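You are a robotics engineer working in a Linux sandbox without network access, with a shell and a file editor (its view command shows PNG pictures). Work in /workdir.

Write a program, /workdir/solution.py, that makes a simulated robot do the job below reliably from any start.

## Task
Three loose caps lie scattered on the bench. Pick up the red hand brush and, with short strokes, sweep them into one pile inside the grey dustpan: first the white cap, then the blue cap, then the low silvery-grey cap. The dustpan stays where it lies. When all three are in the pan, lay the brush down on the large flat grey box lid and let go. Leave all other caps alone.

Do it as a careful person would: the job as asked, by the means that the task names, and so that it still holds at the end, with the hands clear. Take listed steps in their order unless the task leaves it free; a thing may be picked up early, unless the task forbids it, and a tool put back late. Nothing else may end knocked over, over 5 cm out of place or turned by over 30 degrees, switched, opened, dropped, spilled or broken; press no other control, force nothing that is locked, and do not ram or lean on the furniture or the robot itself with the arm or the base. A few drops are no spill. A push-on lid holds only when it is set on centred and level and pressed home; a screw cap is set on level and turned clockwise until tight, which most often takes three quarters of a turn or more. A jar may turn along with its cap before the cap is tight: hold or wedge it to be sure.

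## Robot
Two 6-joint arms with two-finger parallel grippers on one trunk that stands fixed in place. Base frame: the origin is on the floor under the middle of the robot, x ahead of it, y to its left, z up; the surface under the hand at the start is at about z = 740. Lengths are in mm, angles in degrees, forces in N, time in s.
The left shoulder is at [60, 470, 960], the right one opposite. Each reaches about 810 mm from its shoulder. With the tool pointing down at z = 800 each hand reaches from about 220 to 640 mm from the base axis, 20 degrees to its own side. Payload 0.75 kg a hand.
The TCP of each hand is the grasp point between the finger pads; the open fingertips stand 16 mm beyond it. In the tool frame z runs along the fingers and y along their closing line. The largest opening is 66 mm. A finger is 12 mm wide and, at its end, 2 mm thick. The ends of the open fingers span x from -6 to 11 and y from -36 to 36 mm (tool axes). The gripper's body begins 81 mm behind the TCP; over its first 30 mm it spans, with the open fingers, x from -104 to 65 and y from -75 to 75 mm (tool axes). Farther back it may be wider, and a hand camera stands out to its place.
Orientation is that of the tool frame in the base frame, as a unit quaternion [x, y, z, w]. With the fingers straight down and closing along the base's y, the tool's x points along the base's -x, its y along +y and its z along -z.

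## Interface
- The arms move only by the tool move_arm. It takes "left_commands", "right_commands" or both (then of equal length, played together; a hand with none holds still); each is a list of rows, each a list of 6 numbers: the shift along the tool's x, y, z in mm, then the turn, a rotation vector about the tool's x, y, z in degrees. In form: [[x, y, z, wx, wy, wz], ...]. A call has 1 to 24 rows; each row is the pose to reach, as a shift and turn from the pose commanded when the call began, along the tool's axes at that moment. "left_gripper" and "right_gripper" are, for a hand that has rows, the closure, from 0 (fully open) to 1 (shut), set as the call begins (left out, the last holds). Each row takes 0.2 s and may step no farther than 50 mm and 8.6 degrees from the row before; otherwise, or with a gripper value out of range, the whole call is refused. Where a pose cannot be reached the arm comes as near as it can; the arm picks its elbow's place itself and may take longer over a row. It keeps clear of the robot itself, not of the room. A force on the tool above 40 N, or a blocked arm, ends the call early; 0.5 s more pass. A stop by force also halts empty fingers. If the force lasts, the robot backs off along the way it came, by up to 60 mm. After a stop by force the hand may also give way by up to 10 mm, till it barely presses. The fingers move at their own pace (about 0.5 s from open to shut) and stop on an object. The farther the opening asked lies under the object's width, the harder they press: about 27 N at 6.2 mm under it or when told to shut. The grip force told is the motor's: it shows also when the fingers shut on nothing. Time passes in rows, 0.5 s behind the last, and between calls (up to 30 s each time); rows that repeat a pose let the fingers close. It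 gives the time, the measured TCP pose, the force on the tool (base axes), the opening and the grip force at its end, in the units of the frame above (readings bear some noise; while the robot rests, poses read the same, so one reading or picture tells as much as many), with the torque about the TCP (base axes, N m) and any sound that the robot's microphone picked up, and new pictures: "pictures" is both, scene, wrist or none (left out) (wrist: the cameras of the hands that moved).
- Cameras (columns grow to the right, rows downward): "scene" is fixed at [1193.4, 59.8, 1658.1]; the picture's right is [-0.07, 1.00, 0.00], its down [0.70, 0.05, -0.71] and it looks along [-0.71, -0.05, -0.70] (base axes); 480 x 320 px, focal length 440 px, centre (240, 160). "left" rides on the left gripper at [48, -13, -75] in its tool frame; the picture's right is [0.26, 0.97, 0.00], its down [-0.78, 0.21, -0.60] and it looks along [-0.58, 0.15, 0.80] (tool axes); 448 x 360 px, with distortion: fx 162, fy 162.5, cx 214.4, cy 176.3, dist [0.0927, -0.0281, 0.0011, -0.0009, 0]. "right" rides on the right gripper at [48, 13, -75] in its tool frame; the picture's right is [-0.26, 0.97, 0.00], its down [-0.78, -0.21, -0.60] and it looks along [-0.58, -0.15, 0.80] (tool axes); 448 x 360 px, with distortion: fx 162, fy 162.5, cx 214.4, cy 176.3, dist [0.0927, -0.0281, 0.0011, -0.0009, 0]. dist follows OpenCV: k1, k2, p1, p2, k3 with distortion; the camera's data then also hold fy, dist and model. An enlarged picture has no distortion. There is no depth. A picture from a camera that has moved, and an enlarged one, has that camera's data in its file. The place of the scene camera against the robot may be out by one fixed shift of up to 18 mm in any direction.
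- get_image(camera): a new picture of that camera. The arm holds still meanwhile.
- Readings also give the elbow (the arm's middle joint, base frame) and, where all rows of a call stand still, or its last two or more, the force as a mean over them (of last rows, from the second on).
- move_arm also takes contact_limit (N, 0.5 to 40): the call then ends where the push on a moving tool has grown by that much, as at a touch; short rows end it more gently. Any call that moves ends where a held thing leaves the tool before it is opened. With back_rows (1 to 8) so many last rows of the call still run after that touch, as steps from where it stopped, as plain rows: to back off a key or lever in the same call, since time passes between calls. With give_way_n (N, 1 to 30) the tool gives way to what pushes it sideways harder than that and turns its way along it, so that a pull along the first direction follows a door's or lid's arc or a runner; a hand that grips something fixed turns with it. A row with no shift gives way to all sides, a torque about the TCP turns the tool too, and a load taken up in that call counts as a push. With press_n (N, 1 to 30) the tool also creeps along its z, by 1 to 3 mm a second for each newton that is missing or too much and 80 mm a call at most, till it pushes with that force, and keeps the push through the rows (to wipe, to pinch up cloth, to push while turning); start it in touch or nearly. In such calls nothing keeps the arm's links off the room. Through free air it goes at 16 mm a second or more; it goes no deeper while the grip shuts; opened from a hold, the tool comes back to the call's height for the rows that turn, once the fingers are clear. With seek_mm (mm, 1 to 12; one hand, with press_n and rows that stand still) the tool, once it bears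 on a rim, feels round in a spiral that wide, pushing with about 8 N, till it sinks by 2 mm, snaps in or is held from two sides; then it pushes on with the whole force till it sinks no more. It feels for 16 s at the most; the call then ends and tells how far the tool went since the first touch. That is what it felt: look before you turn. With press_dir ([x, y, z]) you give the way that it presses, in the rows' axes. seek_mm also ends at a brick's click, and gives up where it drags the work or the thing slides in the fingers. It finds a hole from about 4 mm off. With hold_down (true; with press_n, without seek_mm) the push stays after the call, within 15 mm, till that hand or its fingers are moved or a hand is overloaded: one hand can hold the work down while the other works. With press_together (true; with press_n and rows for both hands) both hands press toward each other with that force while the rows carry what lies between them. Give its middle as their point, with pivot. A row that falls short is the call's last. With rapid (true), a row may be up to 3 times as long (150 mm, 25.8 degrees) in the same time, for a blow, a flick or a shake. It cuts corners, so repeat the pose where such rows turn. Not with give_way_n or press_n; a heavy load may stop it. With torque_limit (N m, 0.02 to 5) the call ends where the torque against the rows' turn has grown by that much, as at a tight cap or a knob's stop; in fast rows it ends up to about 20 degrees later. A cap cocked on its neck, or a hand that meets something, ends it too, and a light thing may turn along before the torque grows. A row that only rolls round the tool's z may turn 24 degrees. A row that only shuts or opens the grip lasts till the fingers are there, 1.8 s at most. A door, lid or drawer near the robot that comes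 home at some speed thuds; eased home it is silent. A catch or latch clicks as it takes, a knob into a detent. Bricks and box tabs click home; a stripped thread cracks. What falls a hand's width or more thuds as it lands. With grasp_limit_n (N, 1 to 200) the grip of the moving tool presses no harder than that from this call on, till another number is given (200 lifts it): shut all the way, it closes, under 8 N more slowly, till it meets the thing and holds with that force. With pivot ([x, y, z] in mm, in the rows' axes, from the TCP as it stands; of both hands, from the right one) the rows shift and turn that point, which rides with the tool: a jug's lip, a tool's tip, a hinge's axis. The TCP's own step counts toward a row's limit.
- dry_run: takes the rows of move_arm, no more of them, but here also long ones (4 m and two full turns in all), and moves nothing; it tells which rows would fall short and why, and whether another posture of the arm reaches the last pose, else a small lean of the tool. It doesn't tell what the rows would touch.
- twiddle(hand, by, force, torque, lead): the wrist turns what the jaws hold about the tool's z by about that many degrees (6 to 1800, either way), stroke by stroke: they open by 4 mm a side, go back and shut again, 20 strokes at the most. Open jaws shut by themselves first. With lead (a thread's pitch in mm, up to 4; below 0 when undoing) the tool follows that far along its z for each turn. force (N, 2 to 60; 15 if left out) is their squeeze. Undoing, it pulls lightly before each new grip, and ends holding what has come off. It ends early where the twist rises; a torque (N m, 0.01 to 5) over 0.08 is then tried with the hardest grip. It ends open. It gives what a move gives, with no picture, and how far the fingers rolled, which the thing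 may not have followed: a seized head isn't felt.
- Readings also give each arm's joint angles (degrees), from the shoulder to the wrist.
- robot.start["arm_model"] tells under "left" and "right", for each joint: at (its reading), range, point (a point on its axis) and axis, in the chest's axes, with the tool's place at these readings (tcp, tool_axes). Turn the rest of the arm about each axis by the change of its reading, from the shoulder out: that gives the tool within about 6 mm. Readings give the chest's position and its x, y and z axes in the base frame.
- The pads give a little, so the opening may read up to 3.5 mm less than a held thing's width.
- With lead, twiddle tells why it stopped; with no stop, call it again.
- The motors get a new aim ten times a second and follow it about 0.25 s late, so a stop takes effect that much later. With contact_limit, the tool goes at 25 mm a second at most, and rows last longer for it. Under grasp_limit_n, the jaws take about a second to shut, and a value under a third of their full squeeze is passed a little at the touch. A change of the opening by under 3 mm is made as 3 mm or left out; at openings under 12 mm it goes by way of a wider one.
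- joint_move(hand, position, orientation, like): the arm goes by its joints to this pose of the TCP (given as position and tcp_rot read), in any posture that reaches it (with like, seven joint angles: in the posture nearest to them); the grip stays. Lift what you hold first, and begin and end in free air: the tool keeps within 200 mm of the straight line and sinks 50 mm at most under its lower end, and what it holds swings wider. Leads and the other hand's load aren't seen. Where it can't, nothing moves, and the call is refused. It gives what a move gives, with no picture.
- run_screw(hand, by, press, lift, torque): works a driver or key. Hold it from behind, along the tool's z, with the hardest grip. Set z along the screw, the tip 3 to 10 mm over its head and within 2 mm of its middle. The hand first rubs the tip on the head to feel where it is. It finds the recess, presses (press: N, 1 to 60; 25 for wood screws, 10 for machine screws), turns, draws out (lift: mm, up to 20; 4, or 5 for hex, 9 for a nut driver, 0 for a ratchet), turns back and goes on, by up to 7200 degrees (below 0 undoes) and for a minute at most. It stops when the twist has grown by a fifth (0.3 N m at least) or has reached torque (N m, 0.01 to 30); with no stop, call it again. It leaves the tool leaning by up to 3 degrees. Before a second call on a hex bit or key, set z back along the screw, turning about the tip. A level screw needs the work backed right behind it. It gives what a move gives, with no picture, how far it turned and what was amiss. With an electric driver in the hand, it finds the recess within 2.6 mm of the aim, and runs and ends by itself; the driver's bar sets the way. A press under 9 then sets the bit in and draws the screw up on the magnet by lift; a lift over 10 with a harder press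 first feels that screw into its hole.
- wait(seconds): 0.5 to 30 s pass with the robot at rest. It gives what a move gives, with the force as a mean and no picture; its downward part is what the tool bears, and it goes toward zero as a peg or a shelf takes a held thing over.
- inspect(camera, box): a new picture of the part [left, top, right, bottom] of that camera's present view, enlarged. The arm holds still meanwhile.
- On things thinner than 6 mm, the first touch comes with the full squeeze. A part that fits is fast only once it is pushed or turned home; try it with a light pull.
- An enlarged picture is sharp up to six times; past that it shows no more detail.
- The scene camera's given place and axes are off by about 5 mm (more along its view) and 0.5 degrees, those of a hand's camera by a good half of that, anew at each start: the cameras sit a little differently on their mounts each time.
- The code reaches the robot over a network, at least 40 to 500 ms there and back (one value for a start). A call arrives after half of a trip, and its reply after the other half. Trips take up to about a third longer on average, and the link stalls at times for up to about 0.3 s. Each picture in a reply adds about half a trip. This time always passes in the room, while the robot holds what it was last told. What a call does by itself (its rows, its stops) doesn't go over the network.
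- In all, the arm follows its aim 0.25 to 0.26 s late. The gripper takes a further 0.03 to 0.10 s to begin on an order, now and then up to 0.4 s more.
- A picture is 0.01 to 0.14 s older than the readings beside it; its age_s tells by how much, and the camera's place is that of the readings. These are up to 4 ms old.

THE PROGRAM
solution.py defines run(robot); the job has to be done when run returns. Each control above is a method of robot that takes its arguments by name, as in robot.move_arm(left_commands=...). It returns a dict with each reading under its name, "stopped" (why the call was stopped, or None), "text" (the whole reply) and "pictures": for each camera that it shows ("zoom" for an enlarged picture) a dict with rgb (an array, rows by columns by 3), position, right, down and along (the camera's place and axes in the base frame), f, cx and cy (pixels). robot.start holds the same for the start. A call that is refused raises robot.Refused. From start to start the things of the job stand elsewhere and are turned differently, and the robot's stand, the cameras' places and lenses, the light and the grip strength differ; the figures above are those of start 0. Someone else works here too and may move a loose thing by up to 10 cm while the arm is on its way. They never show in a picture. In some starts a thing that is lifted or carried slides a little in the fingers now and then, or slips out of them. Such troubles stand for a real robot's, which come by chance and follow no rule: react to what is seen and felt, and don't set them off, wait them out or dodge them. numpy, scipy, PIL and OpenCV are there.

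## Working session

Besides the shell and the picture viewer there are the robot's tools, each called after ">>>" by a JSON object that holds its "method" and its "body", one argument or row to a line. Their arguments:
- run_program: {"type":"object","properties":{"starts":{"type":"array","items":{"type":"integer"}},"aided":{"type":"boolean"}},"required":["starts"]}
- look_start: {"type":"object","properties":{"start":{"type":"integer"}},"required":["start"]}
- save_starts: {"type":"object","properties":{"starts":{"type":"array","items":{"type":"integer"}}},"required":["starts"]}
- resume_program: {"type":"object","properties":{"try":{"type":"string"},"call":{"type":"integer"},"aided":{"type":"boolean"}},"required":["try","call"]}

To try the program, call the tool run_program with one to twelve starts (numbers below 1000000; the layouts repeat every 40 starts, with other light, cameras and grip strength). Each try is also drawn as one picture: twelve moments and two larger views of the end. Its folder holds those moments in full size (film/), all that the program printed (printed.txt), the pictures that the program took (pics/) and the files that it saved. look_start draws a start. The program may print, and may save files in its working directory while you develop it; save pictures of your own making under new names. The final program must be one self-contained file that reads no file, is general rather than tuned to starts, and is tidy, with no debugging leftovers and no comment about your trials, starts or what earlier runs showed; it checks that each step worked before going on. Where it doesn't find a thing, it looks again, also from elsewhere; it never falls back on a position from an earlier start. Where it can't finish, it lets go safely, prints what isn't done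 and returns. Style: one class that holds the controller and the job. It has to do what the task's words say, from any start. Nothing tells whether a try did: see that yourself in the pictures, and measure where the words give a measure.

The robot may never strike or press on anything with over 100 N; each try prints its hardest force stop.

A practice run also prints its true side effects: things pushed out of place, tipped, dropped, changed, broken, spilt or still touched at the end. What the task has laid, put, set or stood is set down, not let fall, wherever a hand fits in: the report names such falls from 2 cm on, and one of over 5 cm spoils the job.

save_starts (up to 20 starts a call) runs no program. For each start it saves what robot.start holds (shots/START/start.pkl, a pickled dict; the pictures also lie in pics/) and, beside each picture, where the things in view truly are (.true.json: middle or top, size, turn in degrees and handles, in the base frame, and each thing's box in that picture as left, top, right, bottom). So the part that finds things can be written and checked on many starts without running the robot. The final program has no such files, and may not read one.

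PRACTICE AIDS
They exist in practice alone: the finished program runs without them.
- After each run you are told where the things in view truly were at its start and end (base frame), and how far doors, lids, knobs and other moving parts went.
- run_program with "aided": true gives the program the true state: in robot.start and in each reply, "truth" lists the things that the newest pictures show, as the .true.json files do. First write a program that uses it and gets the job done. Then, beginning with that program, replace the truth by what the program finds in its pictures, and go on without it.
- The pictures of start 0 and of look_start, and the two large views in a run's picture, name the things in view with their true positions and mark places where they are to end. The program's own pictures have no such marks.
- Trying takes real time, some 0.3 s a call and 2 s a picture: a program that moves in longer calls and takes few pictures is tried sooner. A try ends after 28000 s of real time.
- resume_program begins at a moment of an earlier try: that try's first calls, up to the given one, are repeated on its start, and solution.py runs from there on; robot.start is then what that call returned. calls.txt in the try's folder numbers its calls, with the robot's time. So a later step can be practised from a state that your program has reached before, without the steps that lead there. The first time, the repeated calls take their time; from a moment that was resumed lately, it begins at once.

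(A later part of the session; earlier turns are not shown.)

```bash
cd /workdir && cat src/e_plan.py
```

```text
    # ---------------------------------------------------------------- planning

    def terrain(self, without=()):
        """The heights of the things on the bench, cell by cell, and the room round them at each level."""
        height = np.zeros(CELLS, np.uint8)

        def paint(image, pose, x0, x1, y0, y1, value):
            corners = apply(pose, [(x0, y0, 0), (x1, y0, 0), (x1, y1, 0), (x0, y1, 0)])[:, :2]
            cv2.fillConvexPoly(image, np.rint((corners - CORNER)[:, ::-1] / CELL * 16).astype(np.int32), value, shift=4)

        pan, caps = self.pose_of("pan"), np.zeros(CELLS, np.uint8)
        paint(height, self.pose_of("lid"), -LID_HALF[0], LID_HALF[0], -LID_HALF[1], LID_HALF[1], int(LID_HEIGHT))
        for depth, side in product(range(0, 170, 7), (1, -1)):
            paint(height, pan, depth, PAN_DEPTH, 119.5 * side, 121.5 * side, int(8 + 0.27 * depth))
        paint(height, pan, PAN_DEPTH - 3, PAN_DEPTH, -PAN_HALF, PAN_HALF, 51)
        paint(height, pan, PAN_DEPTH, PAN_LENGTH, -12, 12, 64)
        for name in CAPS.keys() - set(without):
            middle = np.rint((self.spot_of(name)[:2] - CORNER)[::-1] / CELL).astype(int).tolist()
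            for image in [height] + [caps] * (name in self.swept):
                cv2.circle(image, middle, int(CAP_RADIUS / CELL), 26 if image is height else 1, -1)

        def room(blocked):
            return CELL * (np.minimum(cv2.distanceTransform(np.uint8(~blocked), cv2.DIST_L2, 5).ravel(), 400) - 0.5)

        floor = np.zeros(CELLS, np.uint8)
        paint(floor, pan, 0, PAN_DEPTH, -PAN_HALF, PAN_HALF, 1)
        return Record(height=height.ravel(), room=np.array([room(height > level) for level in LEVELS]),
                      outside=room((height > 0) | (floor > 0)), inside=room((height > 0) & (caps == 0)))

    def edge_room(self, points):
        """How far points lie within the bench's edges."""
        at = local(self.pose_of("bench"), points)
        return np.minimum(np.minimum(at[..., 0], BENCH_DEPTH - at[..., 0]), -at[..., 1])

    def brush_room(self, land, spots, direction, height):
        """For each hold and each place of the cap: how much room the brush has; negative out of reach."""
        grip, cells = handle_grip(), cells_at(spots)
        body = body_points(grip, 22)
        x, y = spots[:, :2].T.astype(np.float32)
        far = self.spot_of("bench")[0] + BENCH_DEPTH + 20
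        rooms = []
        for hold in HOLDS:
            brush = brush_at_cap(direction, hold, height)
            points, pose = apply(brush, body[:, :3]), brush @ grip
            levels, high = level_at(points[:, 2]), points[:, 2] > BENCH + 25
            room = np.minimum(x + np.float32((points[:, 0] - body[:, 3])[high].min() - PLATFORM_X),
                              np.float32(far - points[:, 0].max()) - x)
            for level, offset, radius in zip(levels.tolist(), cell_offsets(points).tolist(), body[:, 3].tolist()):
                if level < len(LEVELS) - 1:
                    np.minimum(room, land.room[level].take(cells + offset, mode="clip") - radius, out=room)
            (wx, wy, wz), (zx, zy, zz) = wrist("left", pose).tolist(), pose[:3, 2].tolist()
            radius = np.maximum(np.hypot(x + wx, y + wy), 1)
            ex, ey = (x + wx) / radius, (y + wy) / radius
            slant = np.minimum(np.hypot(radius, wz) / 604, 1)
            droop = np.arccos(slant) - np.arctan2(wz, radius)
            bend = -(ex * zx + ey * zy) * np.sin(droop) - zz * np.cos(droop)
            room = np.minimum(room, 2 * np.minimum(float(np.sqrt(REACH ** 2 - wz ** 2)) - radius,
                                                   x + float(platform_gap(pose[:3, 3] - 55 * pose[:3, 2]))))
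            room = np.minimum(room, 100 * (MOST_LOAD - shoulder_load("left", pose, grip, x, y)))
            easy = (bend > 0.22) & (radius > LEAST_RADIUS + 5) & (ex * float(brush[0, 0]) + ey * float(brush[1, 0]) > -0.85)
            rooms.append(np.where(easy, room, -1))
        return np.array(rooms)

    def cap_room(self, land, spots, turn):
        """How much room a cap has at these places when it moves at this angle to the way into the pan."""
        deep = local(self.pose_of("pan"), spots)[..., 0] > PAN_LIP + 20
        room = np.where(deep | (abs(turn) < 50 * DEG), land.inside[cells_at(spots)], land.outside[cells_at(spots)])
        room = np.minimum(room - CAP_RADIUS, self.edge_room(spots) - 8)
        for name in self.swept:
            room = np.where(norm(spots - self.spot_of(name)) < 2 * CAP_RADIUS - 14, -1, room)
        return room

    @staticmethod
    def price(brush_room, cap_room, start, end, turn):
        """The price of strokes from start to end (in the pan's frame), for each hold."""
        _, along, pitch, roll = HOLDS.T[..., None]
        length = norm(end - start)
        mouth = (abs(end[:, 1]) < PAN_HALF) & (end[:, 0] < PAN_DEPTH) & (abs(turn) < 50 * DEG)
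        mounts = mouth & (start[:, 0] < OVER_LIP) & (end[:, 0] > -38)
        mounting = np.where(end[:, 0] < -12, np.inf, 1 + (start[:, 0] < -55) + 6 * turn ** 2)
        awkward = 0.9 * roll ** 2 + 0.15 * (along < 50) + 0.35 * (along > 100) + 1.2 * (pitch - 3 * DEG)
        return (np.float32(awkward) + crowding(brush_room) + np.float32(14 * roll ** 2 + 1.5 * (along < 50)) * mounts
                + np.float32(1 + length / 200 + 0.4 * (length / 140) ** 2 + crowding(cap_room) + np.where(mounts, mounting, 0)))

    def pile_price(self, spots):
        """The price of leaving the next cap at these places: low where it adds well to the pile."""
        depth, side, _ = np.moveaxis(local(self.pose_of("pan"), spots), -1, 0)
        inside = (depth > PAN_LIP + CAP_RADIUS) & (depth < PAN_DEPTH - CAP_RADIUS) & (abs(side) < PAN_HALF - CAP_RADIUS)
        if not self.swept:
            return np.where(inside, (depth - 145) ** 2 / 350 + side ** 2 / 700, np.inf)
        apart = np.array([np.maximum(0, norm(spots - self.spot_of(name)) - 2 * CAP_RADIUS) for name in self.swept])
        price = apart.min(0) ** 2 / 90 + apart.max(0) ** 2 / 300 + np.maximum(0, 90 - depth) ** 2 / 120
        if len(self.swept) == 1:
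            price += np.maximum(0, 125 - depth) ** 2 / 900
        return np.where(inside, price, np.inf)

    def chart(self, name, land):
        """The price of the cheapest way to the pile from every place, on a 10 mm grid in the pan's frame."""
        pan = self.pose_of("pan")
        nodes = grid((-950, -950), (951, 951), 10, 0)
        world = apply(pan, nodes) * [1, 1, 0] + [0, 0, BENCH]
        used = (self.cap_room(land, world, 0) > 0) & (world[..., 1] > -300) & (norm(world - shoulder("left")) < 960)
        rows, columns = np.nonzero(used)
        number = np.full(used.shape, len(rows))
        number[used] = np.arange(len(rows))
        nodes, spots, costs, targets = nodes[used], world[used], [], []
        steps = [(a, b) for a, b in product(range(-4, 5), repeat=2) if sorted((abs(a), abs(b))) in
                 ([0, 1], [1, 4], [1, 2], [1, 1])]
        for a, b in steps:
            turn, step = np.arctan2(b, a), 10 * np.array([a, b, 0])
            direction = self.state[SLOT["pan"]][3] + turn
            brush = np.pad(self.brush_room(land, spots, direction, CAPS[name]), ((0, 0), (0, 1)))
            cap = np.append(self.cap_room(land, spots, turn), 0)
            run = np.minimum(brush[:, :-1], self.brush_room(land, spots - RUN_UP * way(direction), direction, CAPS[name]))
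            path = np.inf
            for count in range(1, int((LONGEST + 5) / norm(step)) + 1):
                target = number[np.clip(rows + count * a, 0, 190), np.clip(columns + count * b, 0, 190)]
                run, path = np.minimum(run, brush[:, target]), np.minimum(path, cap[target])
                if count * norm(step) > 19:
                    costs.append(self.price(run, path, nodes, nodes + count * step, turn).min(0))
                    targets.append(target)
        costs, targets = np.array(costs), np.array(targets)
        values = np.full(used.shape, 1e3, np.float32)
        values[used] = np.minimum(self.pile_price(spots), 1e3)
        for _ in range(60):
            risky = values + 0.1 * np.minimum(cv2.dilate(values, np.ones((3, 3))) - values, 20)
            better = np.minimum(values[used], (costs + np.append(risky[used], np.inf)[targets]).min(0))
            if (values[used] - better).max() < 1e-3:
                break
            values[used] = better
        return Record(name=name, values=risky, pan=pan, things=self.landmarks(name))

    def landmarks(self, name):
        others = [self.spot_of(other) for other in (*CAPS, "lid") if other != name]
        return np.vstack([others, apply(self.pose_of("pan"), [(0, 120, 0), (0, -120, 0), (PAN_LENGTH, 0, 0)])])

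    def next_stroke(self, name):
        """The best next stroke for a cap, or None if it is best left where it is."""
        land, cap, pan = self.terrain([name]), self.spot_of(name), self.pose_of("pan")
        if not self.route or self.route.name != name or norm(self.route.things - self.landmarks(name)).max() > 10:
            self.route = self.chart(name, land)
        lengths = np.arange(0, LONGEST + 1, 5)
        start, options = np.repeat(local(pan, cap)[None], len(lengths), 0), []
        for turn in np.arange(-23, 25) * 7.5 * DEG:
            direction = self.state[SLOT["pan"]][3] + turn
            ends = cap + lengths[:, None] * way(direction)
            gap = (-CAP_RADIUS - start[0, 0]) / max(np.cos(turn), 0.1)
            flicks = abs(turn) < 50 * DEG and start[0, 0] < OVER_LIP and gap < LIP_GAP + 10 and abs(start[0, 1]) < PAN_HALF
            run_ups = np.array([max(RUN_UP, -FLICK_FROM - gap), RUN_UP]) if flicks else np.array([RUN_UP] * 2)
            room = self.brush_room(land, np.vstack([cap - run_ups[:, None] * way(direction), ends]), direction, CAPS[name])
            run = np.minimum.accumulate(room[:, 1:], 1)[:, 1:]
            path = self.cap_room(land, ends, turn)
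            path = np.minimum.accumulate(np.where((lengths < 20) & (path > path[0] - 0.5), np.maximum(path, 12), path))
            at = local(self.route.pan, ends)[:, 1::-1] / 10 + 95
            after = np.minimum(self.value_at(at), self.pile_price(ends))
            price = self.price(run, path, start, local(pan, ends), turn) + after + 1.5 * flicks * (room[:, :1] < 8)
            price[:, lengths < 15] = np.inf
            for h, k in zip(*np.unravel_index(np.argsort(price, None)[:4], price.shape)):
                options.append(Record(price=price[h, k], direction=direction, hold=HOLDS[h], length=lengths[k], gap=gap,
                                      run_up=run_ups[int(room[h, 0] < 8)], mounts=start[0, 0] < OVER_LIP
                                      and abs(turn) < 50 * DEG and gap < lengths[k] and self.in_pan(ends[k], OVER_LIP)))
        stay = self.pile_price(cap)
        for stroke in sorted(options, key=lambda option: option.price):
            if stroke.price >= min(stay - 0.5, 500):
                break
            if all(reachable("left", self.stroke_pose(name, stroke, at), handle_grip()) for at in (-stroke.run_up, stroke.length)):
                return stroke
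        if np.isinf(stay):
            raise RuntimeError(f"the brush can't take the {name} cap to the pan's mouth")
        return None

    def value_at(self, at):
        """The chart's price at these grid places; a dead end next door counts as dear, not as endless."""
        corners = np.floor(at).astype(int)[:, None] + np.array(list(product((0, 1), repeat=2)))
        values = self.route.values[corners[..., 1].clip(0, 190), corners[..., 0].clip(0, 190)]
        weights = np.prod(1 - abs(at[:, None] - corners), -1)
        return (np.minimum(values, values.min(1, keepdims=True) + 25) * weights).sum(1)

    def in_pan(self, spot, least):
        depth, side, _ = local(self.pose_of("pan"), spot)
        return bool(least < depth < PAN_DEPTH and abs(side) < PAN_HALF)

    def free_spot(self, grips, near, margin=20):
        """A pose in which the brush stands clear on the bench and can be held by each (hand, grip).

        Its bristles keep the margin from the bench's edges.
        """
        land, options = self.terrain(), []
        spots = grid((260, -260), (700, 560), 20, BENCH).reshape(-1, 3)
        body = np.vstack([body_points(grip, 66) for _, grip in grips])
        for heading in np.arange(0, 360, 15) * DEG:
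            points = spots[:, None] + body[:, :3] @ rot_z(heading).T
            levels = level_at(points[0, :, 2])
            room = np.where(levels == 0, land.outside[cells_at(points)], land.room[levels, cells_at(points)])
            room = (np.minimum(room, points[..., 0] - PLATFORM_X) - body[:, 3]).min(1)
            room = np.minimum(room, self.edge_room(points[:, levels == 0]).min(1) - margin)
            price = 2 * crowding(room - 10) + np.maximum(0, 70 - room) / 30
            price += norm(spots - near[:3, 3]) / 250 + abs(wrap(heading - np.arctan2(near[1, 0], near[0, 0]))) / 2
            options += [(p, frame(spot, rot_z(heading))) for p, spot in zip(price, spots) if np.isfinite(p)]
        for _, pose in sorted(options, key=lambda option: option[0]):
            if all(reachable(hand, shifted(pose @ held, 12 * way(a * DEG)), grip) for hand, grip in grips
                   for held in (grip, eased(hand, grip)) for a in range(0, 360, 90)):
                return pose
        return None
```

```bash
cd /workdir && cat src/f_job.py
```

```text
    # ---------------------------------------------------------------- handling the brush

    def note_fall(self):
        """The brush is no longer in the hand; the map keeps only a rough idea of where it went."""
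        self.note_brush(self.pose(self.holder) @ np.linalg.inv(self.grip), BENCH)
        self.found.discard("brush")

    def note_brush(self, pose, z):
        self.guess("brush", [*pose[:2, 3], z, np.arctan2(pose[1, 0], pose[0, 0]), 0, 0])
        self.holder = None

    def footprint(self):
        """The level frame on the bench or lid under the brush's handle, with x toward its head."""
        *_, z, yaw, _, roll = self.state[SLOT["brush"]]
        z -= min(RESTS, key=lambda rest: abs(rest[2] - roll))[0]
        return frame([*apply(self.pose_of("brush"), (0, 0, HANDLE_HEIGHT))[:2], BENCH if z < BENCH + 9 else z], rot_z(yaw))

    def clasp(self, hand, grip, width, opening=66, force=200, run_in=0):
        """Shut the fingers on the brush where it is about this wide, from this pose over its footprint."""
        if self.opening(hand) < 60:
            self.set_grip(hand, 66)
        in_place = self.check_brush(hand)
        self.found.discard("brush")
        if not in_place:
            raise InterruptedError("the brush isn't where it was")
        target = self.footprint() @ grip
        ready = target @ frame([0, 0, -run_in])
        self.fly(hand, ready, **{hand + "_gripper": 1 - opening / 66})
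        self.move({hand: self.descent(hand, ready) + straight(ready, target, 10, 5)})
        self.set_grip(hand, 0, force)
        if abs(self.opening(hand) - width) > 7:
            self.set_grip(hand, 66)
            raise InterruptedError("the grip missed the brush")
        return target

    def take(self, hand, grip):
        """Pick the standing brush up: with the left hand by its handle, with the right by its head."""
        target = self.clasp(hand, raised(eased(hand, grip), 3), 21 if hand == "left" else 35)
        if self.opening(hand) < 20.6:  # the handle lies behind the pads, where it can roll
            self.set_grip(hand, 40)
            self.move({hand: [raised(target, 7)]})
            self.set_grip(hand, 0)
        self.holder, self.grip, self.drops, self.slide = hand, grip, [], 0.0
        self.loosen(hand, 2 * WOBBLE_SPREAD)
        self.move({hand: self.flight(hand, target)}, pictures=True)
        self.note_slide(self.view_of(hand))

    def touch_down(self, hand, target):
        """Lower the brush step by step till the hand stays behind: the bench bears it, however far it has slid."""
        lags = []
        for height in range(26, -25, -5):
            pose = lifted(hand, target, height)
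            self.move({hand: [pose] if lags else self.descent(hand, pose)}, touching=True)
            lags.append(self.pose(hand)[2, 3] - pose[2, 3])
            if lags[-1] - min(lags[0], 0) > (4.5 if lags[-1] > lags[-2:][0] + 3 else 9):
                return

    def put(self, pose):
        """Stand the brush on its bristles in this pose, and let go."""
        hand, target = self.holder, pose @ eased(self.holder, self.grip)
        self.fly(hand, target)
        self.touch_down(hand, target)
        self.let_go(pose)

    def let_go(self, pose, opening=66, run_out=0):
        """Open the fingers on the brush, which stands in this pose, and lift the hand off it."""
        hand = self.holder
        self.relax(hand)
        self.note_brush(pose, pose[2, 3])
        self.set_grip(hand, self.opening(hand) + 8)
        self.set_grip(hand, opening)
        if run_out:
            self.move({hand: [self.pose(hand) @ frame([0, 0, -run_out])]})
        self.move({hand: self.flight(hand, self.pose(hand))})
        self.found.add("brush")

    def head_grips(self):
        """The grips on the brush's head by which the right hand can take it now, the plainest first."""
        options = sorted(product((0, 15, -15, 30, -30), (30, 48, 12), (0, 10, -10), (0, 180)),
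                         key=lambda o: abs(o[0] - 5) / 15 + abs(o[1] - 30) / 12 + abs(o[2]) / 4 + o[3] / 900)
        grips = [tool([along, 0, 52], turn * DEG, tilt * DEG, roll * DEG) for tilt, along, roll, turn in options]
        return grips

    def get_brush(self):
        """Bring the brush into the left hand, firmly seated."""
        if self.holder == "left" and self.slide > MOST_SLIDE:
            spot = self.free_spot([("left", self.grip)], self.pose("left") @ np.linalg.inv(self.grip))
            if spot is not None:
                self.put(spot)
        for _ in range(4):
            if self.holder == "left":
                return
            if not self.holder:
                self.stand_brush()
                if self.can_take("left", handle_grip()):
                    self.take("left", handle_grip())
                    continue
            self.pass_over("right")
        raise InterruptedError("the brush didn't come into the left hand")

    def can_take(self, hand, grip, opening=66):
        brush, body = self.footprint(), body_points(grip, opening)[-6:]
        points = apply(brush, body[:, :3])
        room = self.terrain().room[level_at(points[:, 2]), cells_at(points)] - body[:, 3]
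        return room.min() > 0 and all(reachable(hand, shifted(brush @ grip, 5 * way(a * DEG)), grip) for a in range(0, 360, 90))

    def stand_brush(self):
        """Make sure that the brush is on the map and stands on its bristles."""
        for _ in range(7):
            if not self.known("brush"):
                self.find_brush()
            roll = self.state[SLOT["brush"]][5]
            if not roll:
                return
            side = round(np.sin(roll))
            if not side or not self.roll_over(side):
                self.turn_over(side)
            self.found.discard("brush")
        raise RuntimeError("the brush doesn't stay on its bristles")

    def roll_over(self, side):
        """Roll the brush from its side onto its back where it lies, if a hand has room for that."""
        for along, tilt, hand, facing in product((-80, -112), (0, 15, -15), SIDE, (1, -1)):
            grips = rolling(along, side, facing, tilt * DEG)
            path = [self.footprint() @ grip for grip in grips]
            turns = np.ptp([inverse(hand, pose) for pose in path], axis=0)
            if turns.max() < 150 * DEG and all(self.can_take(hand, grip, 44) for grip in grips[::7]):
                self.clasp(hand, grips[0], 31, opening=44, run_in=25)
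                self.holder, self.grip = hand, pinch(along, HANDLE_HEIGHT, facing, tilt * DEG, -side * 135 * DEG)
                try:
                    self.move({hand: path}, touching=True)
                finally:
                    if self.holder:
                        self.let_go(self.footprint(), 44, run_out=30)
                return True
        return False

    def turn_over(self, side):
        """Lift the toppled brush by its handle, so that it hangs, and lay it down the other way round.

        From its back it comes onto its bristles, from its side onto the other side, with room to roll it.
        """
        height, last_tilt = (22, 20) if side else (HANDLE_HEIGHT + 4, 45)
        for along, hand, tilt, facing in product((-112, -80, -128), SIDE, (0, 20, 35, 48, -20, -35), (1, -1)):
            grip = pinch(along, 15 if side else 13, facing, tilt * DEG)
            if not self.can_take(hand, grip, 34):
                continue
            arc = [(rot_y(p) @ [along - TUFT_TIP, 0, height], t) for p, t in np.linspace((68, 45), (0, last_tilt), 16) * DEG]
            laying = [pinch(TUFT_TIP + x, z, -facing, t) for (x, _, z), t in arc]
            later = rolling(-80, -side, 1, 0)[::7] if side else [handle_grip() if hand == "left" else self.head_grips()[0]]
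            spot = self.free_spot([(hand, pose) for pose in laying[::15] + later],
                                  self.footprint() @ frame([0, 0, 0], rot_z(np.pi)), margin=80 if side else 40)
            if spot is not None:
                break
        else:
            raise RuntimeError("no hand reaches the toppled brush")
        start = self.clasp(hand, grip, 21, opening=44, force=10)
        self.holder, self.grip = hand, pinch(along, HANDLE_HEIGHT, -facing, 90 * DEG)
        upright = frame(start[:3, 3], (self.footprint() @ pinch(along, 0, facing, 0))[:3, :3])

        def hang_and_lay():
            self.move({hand: self.flight(hand, with_wrist(hand, upright, np.clip(norm(wrist(hand, start)), 380, 480), 0))})
            self.set_grip(hand, 0)
            self.fly(hand, spot @ laying[0])
            self.move({hand: self.descent(hand, spot @ laying[0]) + [spot @ pose for pose in laying]}, touching=True)
            self.let_go(spot, 44 if side else 66)

        self.persist(hang_and_lay, lambda: not self.holder, 4)

    def pass_over(self, hand):
        """With this hand, stand the brush where the other hand can take it."""
        brush = self.pose(hand) @ np.linalg.inv(self.grip) if self.holder else self.pose_of("brush")
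        if hand == "right":
            grips = [self.grip] if self.holder else [g for g in self.head_grips() if self.can_take(hand, g)][:6]
        else:
            grips = [grip for grip in self.head_grips() if self.lid_spot(grip) is not None][:6]
        for grip in grips:
            spot = self.free_spot([("right", grip), ("left", handle_grip())], brush)
            if spot is not None:
                if not self.holder:
                    self.take(hand, grip if hand == "right" else handle_grip())
                self.put(spot)
                return
        raise RuntimeError("the hands can't pass the brush to each other")

    def lid_spot(self, grip):
        """The pose nearest the lid's middle in which the right hand can stand the brush by this grip."""
        lid, options = self.pose_of("lid"), []
        for x, y, heading in product(range(-60, 61, 15), range(-45, 46, 15), np.arange(0, 360, 15) * DEG):
            pose = frame([x, y, LID_HEIGHT], rot_z(heading))
            margin = (LID_HALF - abs(apply(pose, [(-142, 0, 0), (-25, 0, 0), (142, 0, 0)])[:, :2])).min(1)
            if margin[1:].min() > 8:
                options.append((np.hypot(x, y) + 0.6 * max(0, 20 - margin[0]), lid @ pose))
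        for _, pose in sorted(options, key=lambda option: option[0]):
            if all(reachable("right", shifted(pose @ grip, 8 * way(a * DEG)), grip) for a in range(0, 360, 90)):
                return pose
        return None

    def find_lid(self):
        views, tried = [], []
        for _ in range(3):
            corners = apply(self.pose_of("lid"), list(product(np.linspace(-159, 159, 4), (-119, 0, 119), [LID_HEIGHT + 3])))
            views.append(self.look("right", corners, tried=tried))
            if views[-1] is not None and views[-1].seen["lid"]:
                return
        self.found.discard("lid")
        self.survey()

    def lay_brush(self):
        """One step toward having the brush on the lid; sets laid once it is seen there."""
        if self.holder == "left":
            self.pass_over("left")
        elif self.holder == "right":
            self.put(self.lid_spot(self.grip))
        else:
            if not self.known("brush") or local(self.pose_of("lid"), self.spot_of("brush"))[2] > 9:
                if self.brush_on_lid():
                    self.laid = True
                    return
            self.stand_brush()
            self.find_lid()
            middle, best = self.spot_of("lid"), None
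            for rank, grip in enumerate([g for g in self.head_grips() if self.can_take("right", g)][:10]):
                spot = self.lid_spot(grip)
                price = np.inf if spot is None else 3 * rank + norm(spot[:2, 3] - middle[:2])
                if price < (best[0] if best else np.inf):
                    best = price, grip
            if best:
                self.take("right", best[1])
            else:
                self.pass_over("left")

    def brush_on_lid(self):
        self.find_brush()
        self.find_lid()
        points = local(self.pose_of("lid"), apply(self.pose_of("brush"), [(-25, 0, 57), (125, 0, 57)]))
        return bool((abs(points[:, :2]) < LID_HALF).all())

    # ---------------------------------------------------------------- sweeping

    def stroke_pose(self, name, stroke, at):
        """The tool's pose when a stroke has carried the cap this far."""
        cap = self.spot_of(name) * [1, 1, 0] + at * way(stroke.direction)
        brush = shifted(brush_at_cap(stroke.direction, stroke.hold, CAPS[name]), cap)
        floor = 3.0 * self.in_pan(apply(brush, (stroke.hold[1], 0, 0)), 10)
        return raised(tipped(brush @ handle_grip(), SINK), floor + np.clip(self.slide, 0, 8))

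    def sweep_stroke(self, name, stroke):
        """One stroke. The lip catches a slow cap, so the cap is set before it and then flicked over."""
        flick = stroke.mounts and stroke.gap < LIP_GAP + 10
        length = stroke.length
        if stroke.mounts:
            slant = np.cos(stroke.direction - self.state[SLOT["pan"]][3])
            length = stroke.gap + FLICK_TO / slant if flick else stroke.gap - LIP_GAP
        start = self.stroke_pose(name, stroke, -stroke.run_up)
        steps = np.linspace(-stroke.run_up, length, int(np.ceil((length + stroke.run_up) / 22)) + 1)
        push = [self.stroke_pose(name, stroke, at) for at in steps]
        back = self.stroke_pose(name, stroke, length - 10)
        expected = self.spot_of(name) + length * way(stroke.direction)
        self.fly("left", start)
        if flick:
            self.move({"left": self.descent("left", start)}, touching=True)
        self.guess(name, [*expected, 0, 0, 0])
        if flick:
            self.move({"left": push[-1:]}, touching=True, rapid=True)
        else:
            self.move({"left": self.descent("left", start) + push + [push[-1], raised(back, 4)]}, touching=True)

    def sweep_step(self, name):
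        """Look at a cap and give it one stroke; it counts as swept once it is seen in the pile."""
        self.get_brush()
        self.find_cap(name)
        if self.pan_age > 5:
            self.find_pan("left")
            self.find_cap(name)
        if self.slide > MOST_SLIDE:
            self.get_brush()
        stroke = self.next_stroke(name)
        if stroke:
            self.sweep_stroke(name, stroke)
        else:
            self.swept.append(name)

    # ---------------------------------------------------------------- the job

    def persist(self, step, done, tries):
        """Repeat a step till done; a step that was interrupted is taken up from the state it left."""
        mishaps = 0
        for _ in range(tries):
            try:
                step()
            except InterruptedError as mishap:
                print("trying again:", mishap)
                mishaps += 1
                if mishaps > 8:
                    break
            if done():
                return
        raise RuntimeError("too many tries")

    def withdraw(self):
        """Set down the brush if a hand still has it, and take both hands away."""
        if self.holder:
            spot = self.free_spot([(self.holder, self.grip)], self.pose(self.holder) @ np.linalg.inv(self.grip))
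            if spot is not None:
                self.put(spot)
        for hand in SIDE:
            self.rest(hand)

    def work(self):
        try:
            self.persist(self.survey, lambda: len(self.found) >= len(EDGES) + len(CAPS), 2)
            for name in CAPS:
                self.persist(lambda: self.sweep_step(name), lambda: name in self.swept, 45)
            self.persist(self.lay_brush, lambda: self.laid, 14)
        except (RuntimeError, self.robot.Refused) as trouble:
            undone = [f"the {name} cap isn't in the pan" for name in CAPS if name not in self.swept]
            print(f"stopping: {trouble}; not done:", ", ".join(undone + ["the brush isn't on the lid"]))
        try:
            self.withdraw()
        except (InterruptedError, self.robot.Refused) as trouble:
            print("the hands couldn't withdraw:", trouble)


def run(robot):
    Sweeper(robot).work()
```

```bash
cd /workdir && cat src/d_look.py; cat dev/dbg.py; cat dev/f.sh; cat build.sh; ls dev runs | tail -80
```

```text
    def see_cap(self, name, ring):
        """Update a cap from a ring that was taken for it."""
        view, height = ring.view, CAPS[name] + 1
        rim = ring.rims[CAPS[name]]
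        value = np.array([*rim[:2], BENCH, 0, 0, 0])
        if not self.known(name) or norm(rim[:2] - self.spot_of(name)[:2]) > 9:
            self.guess(name, value)
        start = self.state.copy()
        start[SLOT[name]] = value
        pixel = ring.pixels[CAPS[name]]
        state, cov, _, _ = self.solve(view, name, np.array([(0, 0, height)] * 2), pixel, np.eye(2), 1.2, start)
        self.accept(name, state, cov)

    def track_caps(self, view, middle, span):
        """Update the caps that a view shows round a place, and give their names."""
        rings = self.rings(view, middle[:2] - span, middle[:2] + span)

        def merit(name, ring):
            if ring is None:
                return 0.0
            if (ring.blue > 0.35) != (name == "blue"):
                return -np.inf
            spread = 8 + min(12, np.sqrt(self.cov[SLOT[name], SLOT[name]][0, 0]))
            looks = {"white": 8 * min(0, ring.light - 0.05), "grey": -4 * max(0, ring.light - 0.1), "blue": 2}[name]
            return 16 * (ring.score - 0.36) + looks - np.log1p((norm((ring.spot - self.spot_of(name))[:2]) / spread) ** 2)

        best = max(permutations(rings + [None] * len(CAPS), len(CAPS)), key=lambda pick: sum(map(merit, CAPS, pick)))
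        seen = [(name, ring) for name, ring in zip(CAPS, best) if ring]
        for name, ring in seen:
            self.see_cap(name, ring)
        return [name for name, _ in seen]

    def search_caps(self, views):
        """Find the caps anywhere in these views and tell them apart by their colour."""
        groups = []
        rings = [ring for view in views for ring in self.rings(view, np.array([150, -350]), np.array([820, 560]))]
        for ring in sorted(rings, key=lambda ring: -ring.score):
            near = [group for group in groups if norm((group[0].spot - ring.spot)[:2]) < 32]
            if near:
                near[0].append(ring)
            elif ring.score > 0.52:
                groups.append([ring])
        groups.sort(key=lambda group: -sum(ring.score - 0.4 for ring in group))
        blue = [group for group in groups if group[0].blue > 0.35]
        pale = [group for group in groups if group[0].blue <= 0.35][:2]
        pale.sort(key=lambda group: -min(ring.light for ring in group))
        if not blue or len(pale) < 2:
            return False
        white, grey = (min(ring.light for ring in group) for group in pale)
        if white < grey + 0.08:
            return False
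        for name, group in zip(CAPS, (pale[0], blue[0], pale[1])):
            for ring in group:
                self.see_cap(name, ring)
        return True

    # ---------------------------------------------------------------- looking

    def survey(self):
        """Find everything, from more and more places till all is found."""
        rounds = [
            [((380, 330, 1120), 0, 12, (340, -300, 1120), 0, -5), ((500, 330, 1090), 0, 25, (440, -330, 1100), 0, 15),
             ((470, 110, 1040), 0, 20, (380, -380, 1080), 70, 5), ((280, 130, 1100), 0, -10, (380, -280, 1000), 90, 20),
             ((340, 170, 1090), 0, -5, (430, -280, 1000), 90, 30), ((430, 130, 1000), -90, 30, (380, -330, 1080), -40, 0),
             ((400, 260, 1060), -75, 12, (330, -540, 1100), -20, 0)],
            [((420, 420, 1090), 60, 10, (400, -200, 1050), 40, 10), ((380, 150, 1050), -30, 5, (330, -420, 1150), 0, 0),
             ((280, 90, 1050), -20, -10, (430, -330, 1000), 75, 25), ((560, 300, 1050), -60, 20, (520, -380, 1050), 50, 20),
             ((330, 450, 1150), 0, 0, (420, -540, 1100), 0, 20)]]
        views = []
        for stations in rounds:
            for station in stations:
                targets = {hand: tool(at, heading * DEG, tilt * DEG)
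                           for hand, (at, heading, tilt) in zip(SIDE, (station[:3], station[3:]))}
                self.move({hand: self.flight(hand, target) for hand, target in targets.items()}, pictures=True)
                views += [self.view_of(hand) for hand in SIDE]
            left, right = views[0::2], views[1::2]
            if not self.known("pan"):
                self.search(left[-len(stations):], "pan", (520, 300), (300, 320), ALL_ROUND)
            if not self.known("bench"):
                self.search(left, "bench", (210, 500), (80, 220), np.arange(-3, 4) * 2 * DEG)
            if not self.known("lid"):
                self.search(right, "lid", (560, -300), (220, 300), np.arange(0, 180, 3) * DEG)
                for view, name in product(views, ("lid", "bench")):
                    if self.known(name) and (view.hand == "left") == (name == "lid"):
                        self.track(view, name)
            if not self.known("brush"):
                self.search_brush(right, (360, -280), (240, 340))
            if self.known("bench") and not self.known("white"):
                self.search_caps(views)
            missing = [name for name in (*EDGES, *CAPS) if not self.known(name)]
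            if not missing:
                return
        raise RuntimeError("not found: " + ", ".join(missing))

    def viewpoint(self, hand, wanted, welcome, tried):
        """A pose from which the hand's camera sees the wanted points, and if it can the welcome ones."""
        holding, lens, land = self.holder == hand, self.lens[hand], self.terrain(CAPS)
        if holding:
            tilts, heights, aims = (40, 26), (0, 60), ((-0.62, -0.66), (-0.85, -0.58), (-0.5, -0.5), (-0.9, -0.8))
        else:
            tilts, heights, aims = (0, 18, 36), (110, 190), ((0.1, -0.55), (0.5, -0.5), (-0.2, -0.7), (0.05, -0.3))
        points, middle = np.vstack([wanted, welcome]), wanted.mean(0)
        now, options = inverse(hand, self.pose(hand)), []
        for heading, tilt, height in product(np.arange(0, 360, 15) * DEG, tilts, heights):
            upright = tool(shoulder(hand) * [1, 1, 0] + [250, 0, 0], heading, tilt * DEG)
            upright = raised(upright, self.aloft(hand, upright)[2, 3] + height)
            for x, y in aims:
                camera = upright @ lens.mount
                ray = camera[:3, :3] @ [x * SIDE[hand], y, 1]
                pose = shifted(upright, middle - camera[:3, 3] - ray * (middle[2] - camera[2, 3]) / ray[2])
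                if not reachable(hand, pose, self.grip if holding else None):
                    continue
                camera = pose @ lens.mount
                eye = camera[:3, 3]
                seen = sample(lens.free[holding], project(lens, camera, points)[None])[0] > 0
                sight = points + (eye - points) * (np.linspace(3, 50, 30)[:, None, None] / (eye[2] - points[:, 2:]))
                seen &= (land.height[cells_at(sight)] < sight[..., 2] - BENCH).all(0)
                score = 10 * seen[:len(wanted)].mean() + 2.5 * seen[len(wanted):].sum() / max(len(welcome), 1)
                score -= 0.8 * abs(inverse(hand, pose) - now).max() + norm(eye - middle) / 250
                options.append((score - sum(4 * np.exp(-(norm(eye - other) / 110) ** 2) for other in tried), pose))
        return max(options, key=lambda option: option[0])[1] if options else None

    def look(self, hand, wanted, welcome=np.zeros((0, 3)), tried=None):
        """Take a picture of some points, and update the pan, the lid and the bench from it."""
        pose = self.viewpoint(hand, wanted, welcome, tried or [])
        if pose is None:
            return None
        self.fly(hand, pose, pictures=True)
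        view = self.view_of(hand)
        if tried is not None:
            tried.append((pose @ view.lens.mount)[:3, 3])
        self.loosen(hand, WOBBLE_SPREAD / 2)
        self.loosen("pan", [1.5, 1.5, 0, 0.3 * DEG, 0, 0])
        view.seen = {name: self.track(view, name) for name in ("pan", "bench", "lid")}
        self.pan_age = {True: 0, None: self.pan_age + 1, False: np.inf}[view.seen["pan"]]
        self.note_slide(view)
        return view

    def note_slide(self, view):
        """Fit a rod to the red of the held brush, to tell how far it has slid down in the fingers."""
        if not self.holder == view.hand == "left":
            return
        lens, drops = view.lens, np.arange(-14.0, 27.0)[:, None]
        camera, pixels = handle_grip() @ lens.mount, grid((170, 0), (440, 215), 4, 0)[..., :2].reshape(-1, 2)
        rays = cv2.undistortPoints(((pixels - lens.centre) / lens.focal)[:, None], np.eye(3), np.array(lens.dist))[:, 0]
        rays = np.column_stack([rays, np.ones(len(rays))]) @ camera[:3, :3].T
        votes, scores = np.where(sample(view.red, pixels[None])[0] > 0.25, 1, -0.45), []
        for pitch, side in product(np.arange(-14, 16, 1.5) * DEG, (-3, -1.5, 0, 1.5, 3)):
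            axis, grip = rot_y(pitch)[:, 0], np.array([GRIP_ALONG, side, HANDLE_HEIGHT]) - camera[:3, 3]
            across = np.cross(axis, rays) / norm(np.cross(axis, rays))[:, None]
            up, out = np.cross(across, rays), np.cross(across, axis)
            along = (drops * up[:, 2] - up @ grip) / (up @ axis)
            hit = (abs(across @ grip - drops * across[:, 2]) < HANDLE_RADIUS) & (along < TUFT_TIP - GRIP_ALONG)
            scores.append((hit & (out @ grip * (out * rays).sum(1) > 0)) @ votes)
        self.drops.append(drops[np.max(scores, 0).argmax(), 0])
        self.slide = self.drops[-1] - min(np.median(self.drops[:3]), 1)

    def lip_points(self):
        return apply(self.pose_of("pan"), list(product((0, PAN_LIP), np.linspace(-118, 118, 7), [8])))

    def find_pan(self, hand):
        views, tried = [], []
        for _ in range(4):
            view = self.look(hand, self.lip_points(), tried=tried)
            if view is None:
                break
            views.append(view)
            if view.seen["pan"]:
                return
        if not views or not self.search(views, "pan", self.spot_of("pan")[:2], (160, 160), ALL_ROUND):
            raise RuntimeError("the dustpan isn't to be seen")
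        self.pan_age = 0

    def find_cap(self, name):
        """Look at a cap: where it should be, then round that place, then all over the bench."""
        last, tried = self.spot_of(name), []
        spots = [last, last] + [last + 100 * way(a * DEG) for a in range(0, 360, 72)]
        spots += sorted(grid((270, -150), (760, 560), 160, BENCH).reshape(-1, 3), key=lambda spot: norm(spot - last))
        ring = np.array([r * way(a * DEG) + [0, 0, z] for r, z in ((29, 10), (48, 26)) for a in range(0, 360, 45)])
        for spot in spots:
            near = norm(spot - self.spot_of("pan")) < 260
            view = self.look("left", spot + ring, self.lip_points()[:None if near else 0], tried)
            if view is not None and name in self.track_caps(view, spot, 170):
                return
        raise RuntimeError(f"the {name} cap isn't to be seen")

    def brush_points(self):
        return apply(self.pose_of("brush"), list(product(np.linspace(-160, 160, 9), (-30, 30), [HANDLE_HEIGHT])))

    def over_lid(self, points):
        return (abs(local(self.pose_of("lid"), points)[..., :2]) < LID_HALF).all(-1)

    def find_brush(self):
        """Look at the brush from two places or more, with the nearer hand, and find out how it lies."""
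        last, views, tried = self.spot_of("brush"), [], []
        points, z = self.brush_points(), BENCH + LID_HEIGHT * self.over_lid(apply(self.pose_of("brush"), BRUSH_MIDDLE))
        for shift in [np.zeros(3)] * 3 + [170 * way(a * DEG) for a in range(0, 360, 60)]:
            view = self.look("left" if (last + shift)[1] > -30 else "right", points + shift, tried=tried)
            views += [view] if view is not None else []
            if len(views) > 1 and self.search_brush(views[-3:], (last + shift)[:2], (170, 170), z):
                return
        self.found.discard("brush")
        self.survey()

    def check_brush(self, hand):
        """Whether the hand sees the brush, its butt too, from close by where the map has it; the map is refined."""
        before, tried = self.spot_of("brush"), []
        self.loosen("brush", [4, 4, 1, 1 * DEG, 0, 0])
        for _ in range(3):
            view = self.look(hand, self.brush_points(), tried=tried)
            if view is None or not self.track(view, "brush") or norm(self.spot_of("brush") - before) > 25:
                return False
            if (self.snap(view, "brush", self.state, 2)[0][:, 0] < -128).sum() > 2:
                break
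        return True


# ---- debugging footer
import pickle, time, traceback
np.set_printoptions(precision=1, suppress=True, linewidth=220)
LOG = open("log.txt", "w")


def log(*a):
    print(*a, file=LOG, flush=True)


class Tape:
    def __init__(s, robot):
        s.robot, s.start, s.Refused, s.n, s.pics = robot, robot.start, robot.Refused, 0, 0
        s.file = open("tape.pkl", "wb"); pickle.dump(("start", {}, dict(robot.start)), s.file)
        s.truth = []
        s.note(robot.start)

    def note(s, r):
        if r.get("truth"): s.truth = r["truth"]

    def __getattr__(s, name):
        def call(**k):
            r = getattr(s.robot, name)(**k); s.n += 1
            pickle.dump((name, k, dict(r, state=s.me.state.copy(), holder=s.me.holder)), s.file); s.file.flush(); s.note(r)
            if r.get("stopped"): log("   STOPPED", s.n, r["stopped"][:50])
            return r
        return call


def true_of(truth, name, near):
    kinds = {"white": "ribbed cap", "blue": "ribbed cap", "grey": "short-shot cap", "pan": "dustpan", "lid": "packing box lid", "brush": "hand brush"}
    c = [t for t in truth if t["name"] == kinds.get(name)]
    if not c: return None
    t = min(c, key=lambda t: norm(np.array(t.get("centre", t.get("top")))[:2] - near[:2]))
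    p, a = np.array(t.get("centre", t.get("top")), float), t.get("yaw", 0) * DEG
    if name == "pan": p, a = p + 171.5 * way(a), a + np.pi
    return p, a


def err(self, name):
    v = self.state[SLOT[name]]; t = true_of(self.robot.truth, name, v)
    o = f"{name}{v[:2].round().astype(int)}"
    if name not in CAPS: o += f"/{wrap(v[3]) / DEG:.0f}"
    if name == "brush": o += f"/r{v[5] / DEG:.0f}/z{v[2] - BENCH:.0f}"
    if t is not None:
        o += f" e{(v[:2] - t[0][:2]).round().astype(int)}"
        if name not in CAPS: o += f"/{wrap((v[3] - t[1]) * (2 if name == 'lid' else 1)) / DEG / (2 if name == 'lid' else 1):.1f}"
    return o


def traced(name, after=None):
    inner = getattr(Sweeper, name)

    def outer(self, *a, **k):
        try:
            r = inner(self, *a, **k)
        except Exception as e:
            log(f"[{self.robot.n} {self.reply['time_s']:.0f}s] {name} raised {str(e)[:40]}"); raise
        log(f"[{self.robot.n} {self.reply['time_s']:.0f}s] {name}", after(self, r, *a, **k) if after else "")
        return r
    setattr(Sweeper, name, outer)


def stroke_text(self, st, name):
    at = local(self.pose_of("pan"), self.spot_of(name))[:2]
    if st is None: return f"{name} at {at} stays"
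    return (f"{name} at {at} dir {wrap(st.direction) / DEG:.0f} turn {wrap(st.direction - self.state[SLOT['pan']][3]) / DEG:.0f} L {st.length} hold {(st.hold / [1, 1, DEG, DEG]).round()}"
            f" {'MOUNT gap %.0f' % st.gap if st.mounts else ''} price {st.price:.1f}")


def cap_text(self, r, name):
    e = getattr(self, "expected", {}).pop(name, None); o = ""
    if e is not None:
        d = rot_z(-e[1]) @ (self.spot_of(name) - e[0]); o = f" OFF along {d[0]:.0f} side {d[1]:.0f}"
    return err(self, name) + " " + err(self, "pan") + f" age {self.pan_age} slide {self.slide} w {self.opening('left'):.1f}" + o


def swept_text(self, r, name, st):
    self.expected = {name: (self.spot_of(name), st.direction)}
    return ""


traced("survey", lambda self, r: "\n   " + "\n   ".join(err(self, n) for n in (*EDGES, *CAPS)) + f"\n   offs {self.state[:12] / DEG}")
traced("take", lambda self, r, hand, *a: f"{hand} w {self.opening(hand):.1f} drop {self.drops}")
traced("put", lambda self, r, pose: err(self, "brush"))
traced("check_brush", lambda self, r, hand: f"{hand} {r} " + err(self, "brush"))
traced("search_brush", lambda self, r, *a: self.dbg)
traced("find_brush", lambda self, r: err(self, "brush"))
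traced("find_pan", lambda self, r, hand: err(self, "pan"))
traced("find_lid", lambda self, r: err(self, "lid"))
traced("find_cap", cap_text)
traced("next_stroke", stroke_text)
traced("sweep_stroke", swept_text)
traced("look", lambda self, r, hand, *a, **k: f"{hand} {r.seen if r else None}")
traced("track_caps", lambda self, r, *a: r)


_print = print
def print(*a, **k):
    _print(*([str(x)[:70] for x in a] if "file" not in k and a[0] == "trying again:" else a), **k)


def run(robot):
    t = time.time(); s = Sweeper(Tape(robot)); s.robot.me = s
    try:
        s.work()
    except Exception:
        log(traceback.format_exc()); print("CRASH", traceback.format_exc().splitlines()[-3:])
    print(f"calls {s.robot.n} swept {len(s.swept)} laid {s.laid} wall {time.time() - t:.0f}")
#!/bin/bash
# f.sh RUN from to : compact log
grep -v -E "\] (look|track_caps|sweep_stroke|search_brush)" /workdir/runs/$1/log.txt | sed -E 's/np.float64//g; s/ +/ /g; s/next_stroke [a-z]+ /  > /; s/find_cap //; s/pan\[[^]]*\]\/-?[0-9]+ e\[[^]]*\]\/-?[0-9.]+ age [0-9a-z]+ //; s/\. / /g; s/\.\]/]/g; s/\[ /[/g; s/\.0 / /g; s/ [0-9]+s\]/]/' | cut -c1-125 | sed -n "${2:-9},${3:-999}p"
#!/bin/bash
cd /workdir/src; cat a_head.py b_move.py c_see.py d_look.py e_plan.py f_job.py > ../dev/main.py
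if [ -n "$1" ]; then cat ../dev/main.py "../dev/$1.py" > ../solution.py; else cp ../dev/main.py ../solution.py; fi
python3 -m py_compile ../solution.py; wc -l ../dev/main.py
029_start20
029_start3
029_start7
030_start0
030_start20
031_start0
032_start0
033_start0
033_start20
033_start3
034_start0
034_start3
035_start3
035_start32
035_start34
035_start7
036_start3
036_start7
036_start81
036_start82
036_start85
036_start86
036_start88
036_start89
037_start3
037_start82
037_start88
038_start0
038_start86
039_start121
039_start122
039_start126
039_start128
039_start129
039_start131
039_start132
039_start133
039_start134
039_start136
039_start139
039_start140
040_start128
040_start131
040_start140
041_start128
041_start131
041_start140
042_start140
042_start152
043_start140
043_start152
044_start128
044_start140
044_start152
045_start128
045_start140
045_start152
046_start121
046_start128
046_start139
047_start128
047_start139
048_start128
048_start139
049_start139
050_start121
050_start139
050_start152
051_start202
051_start205
051_start215
051_start217
051_start218
051_start221
051_start222
051_start223
051_start229
051_start232
051_start235
051_start236
```

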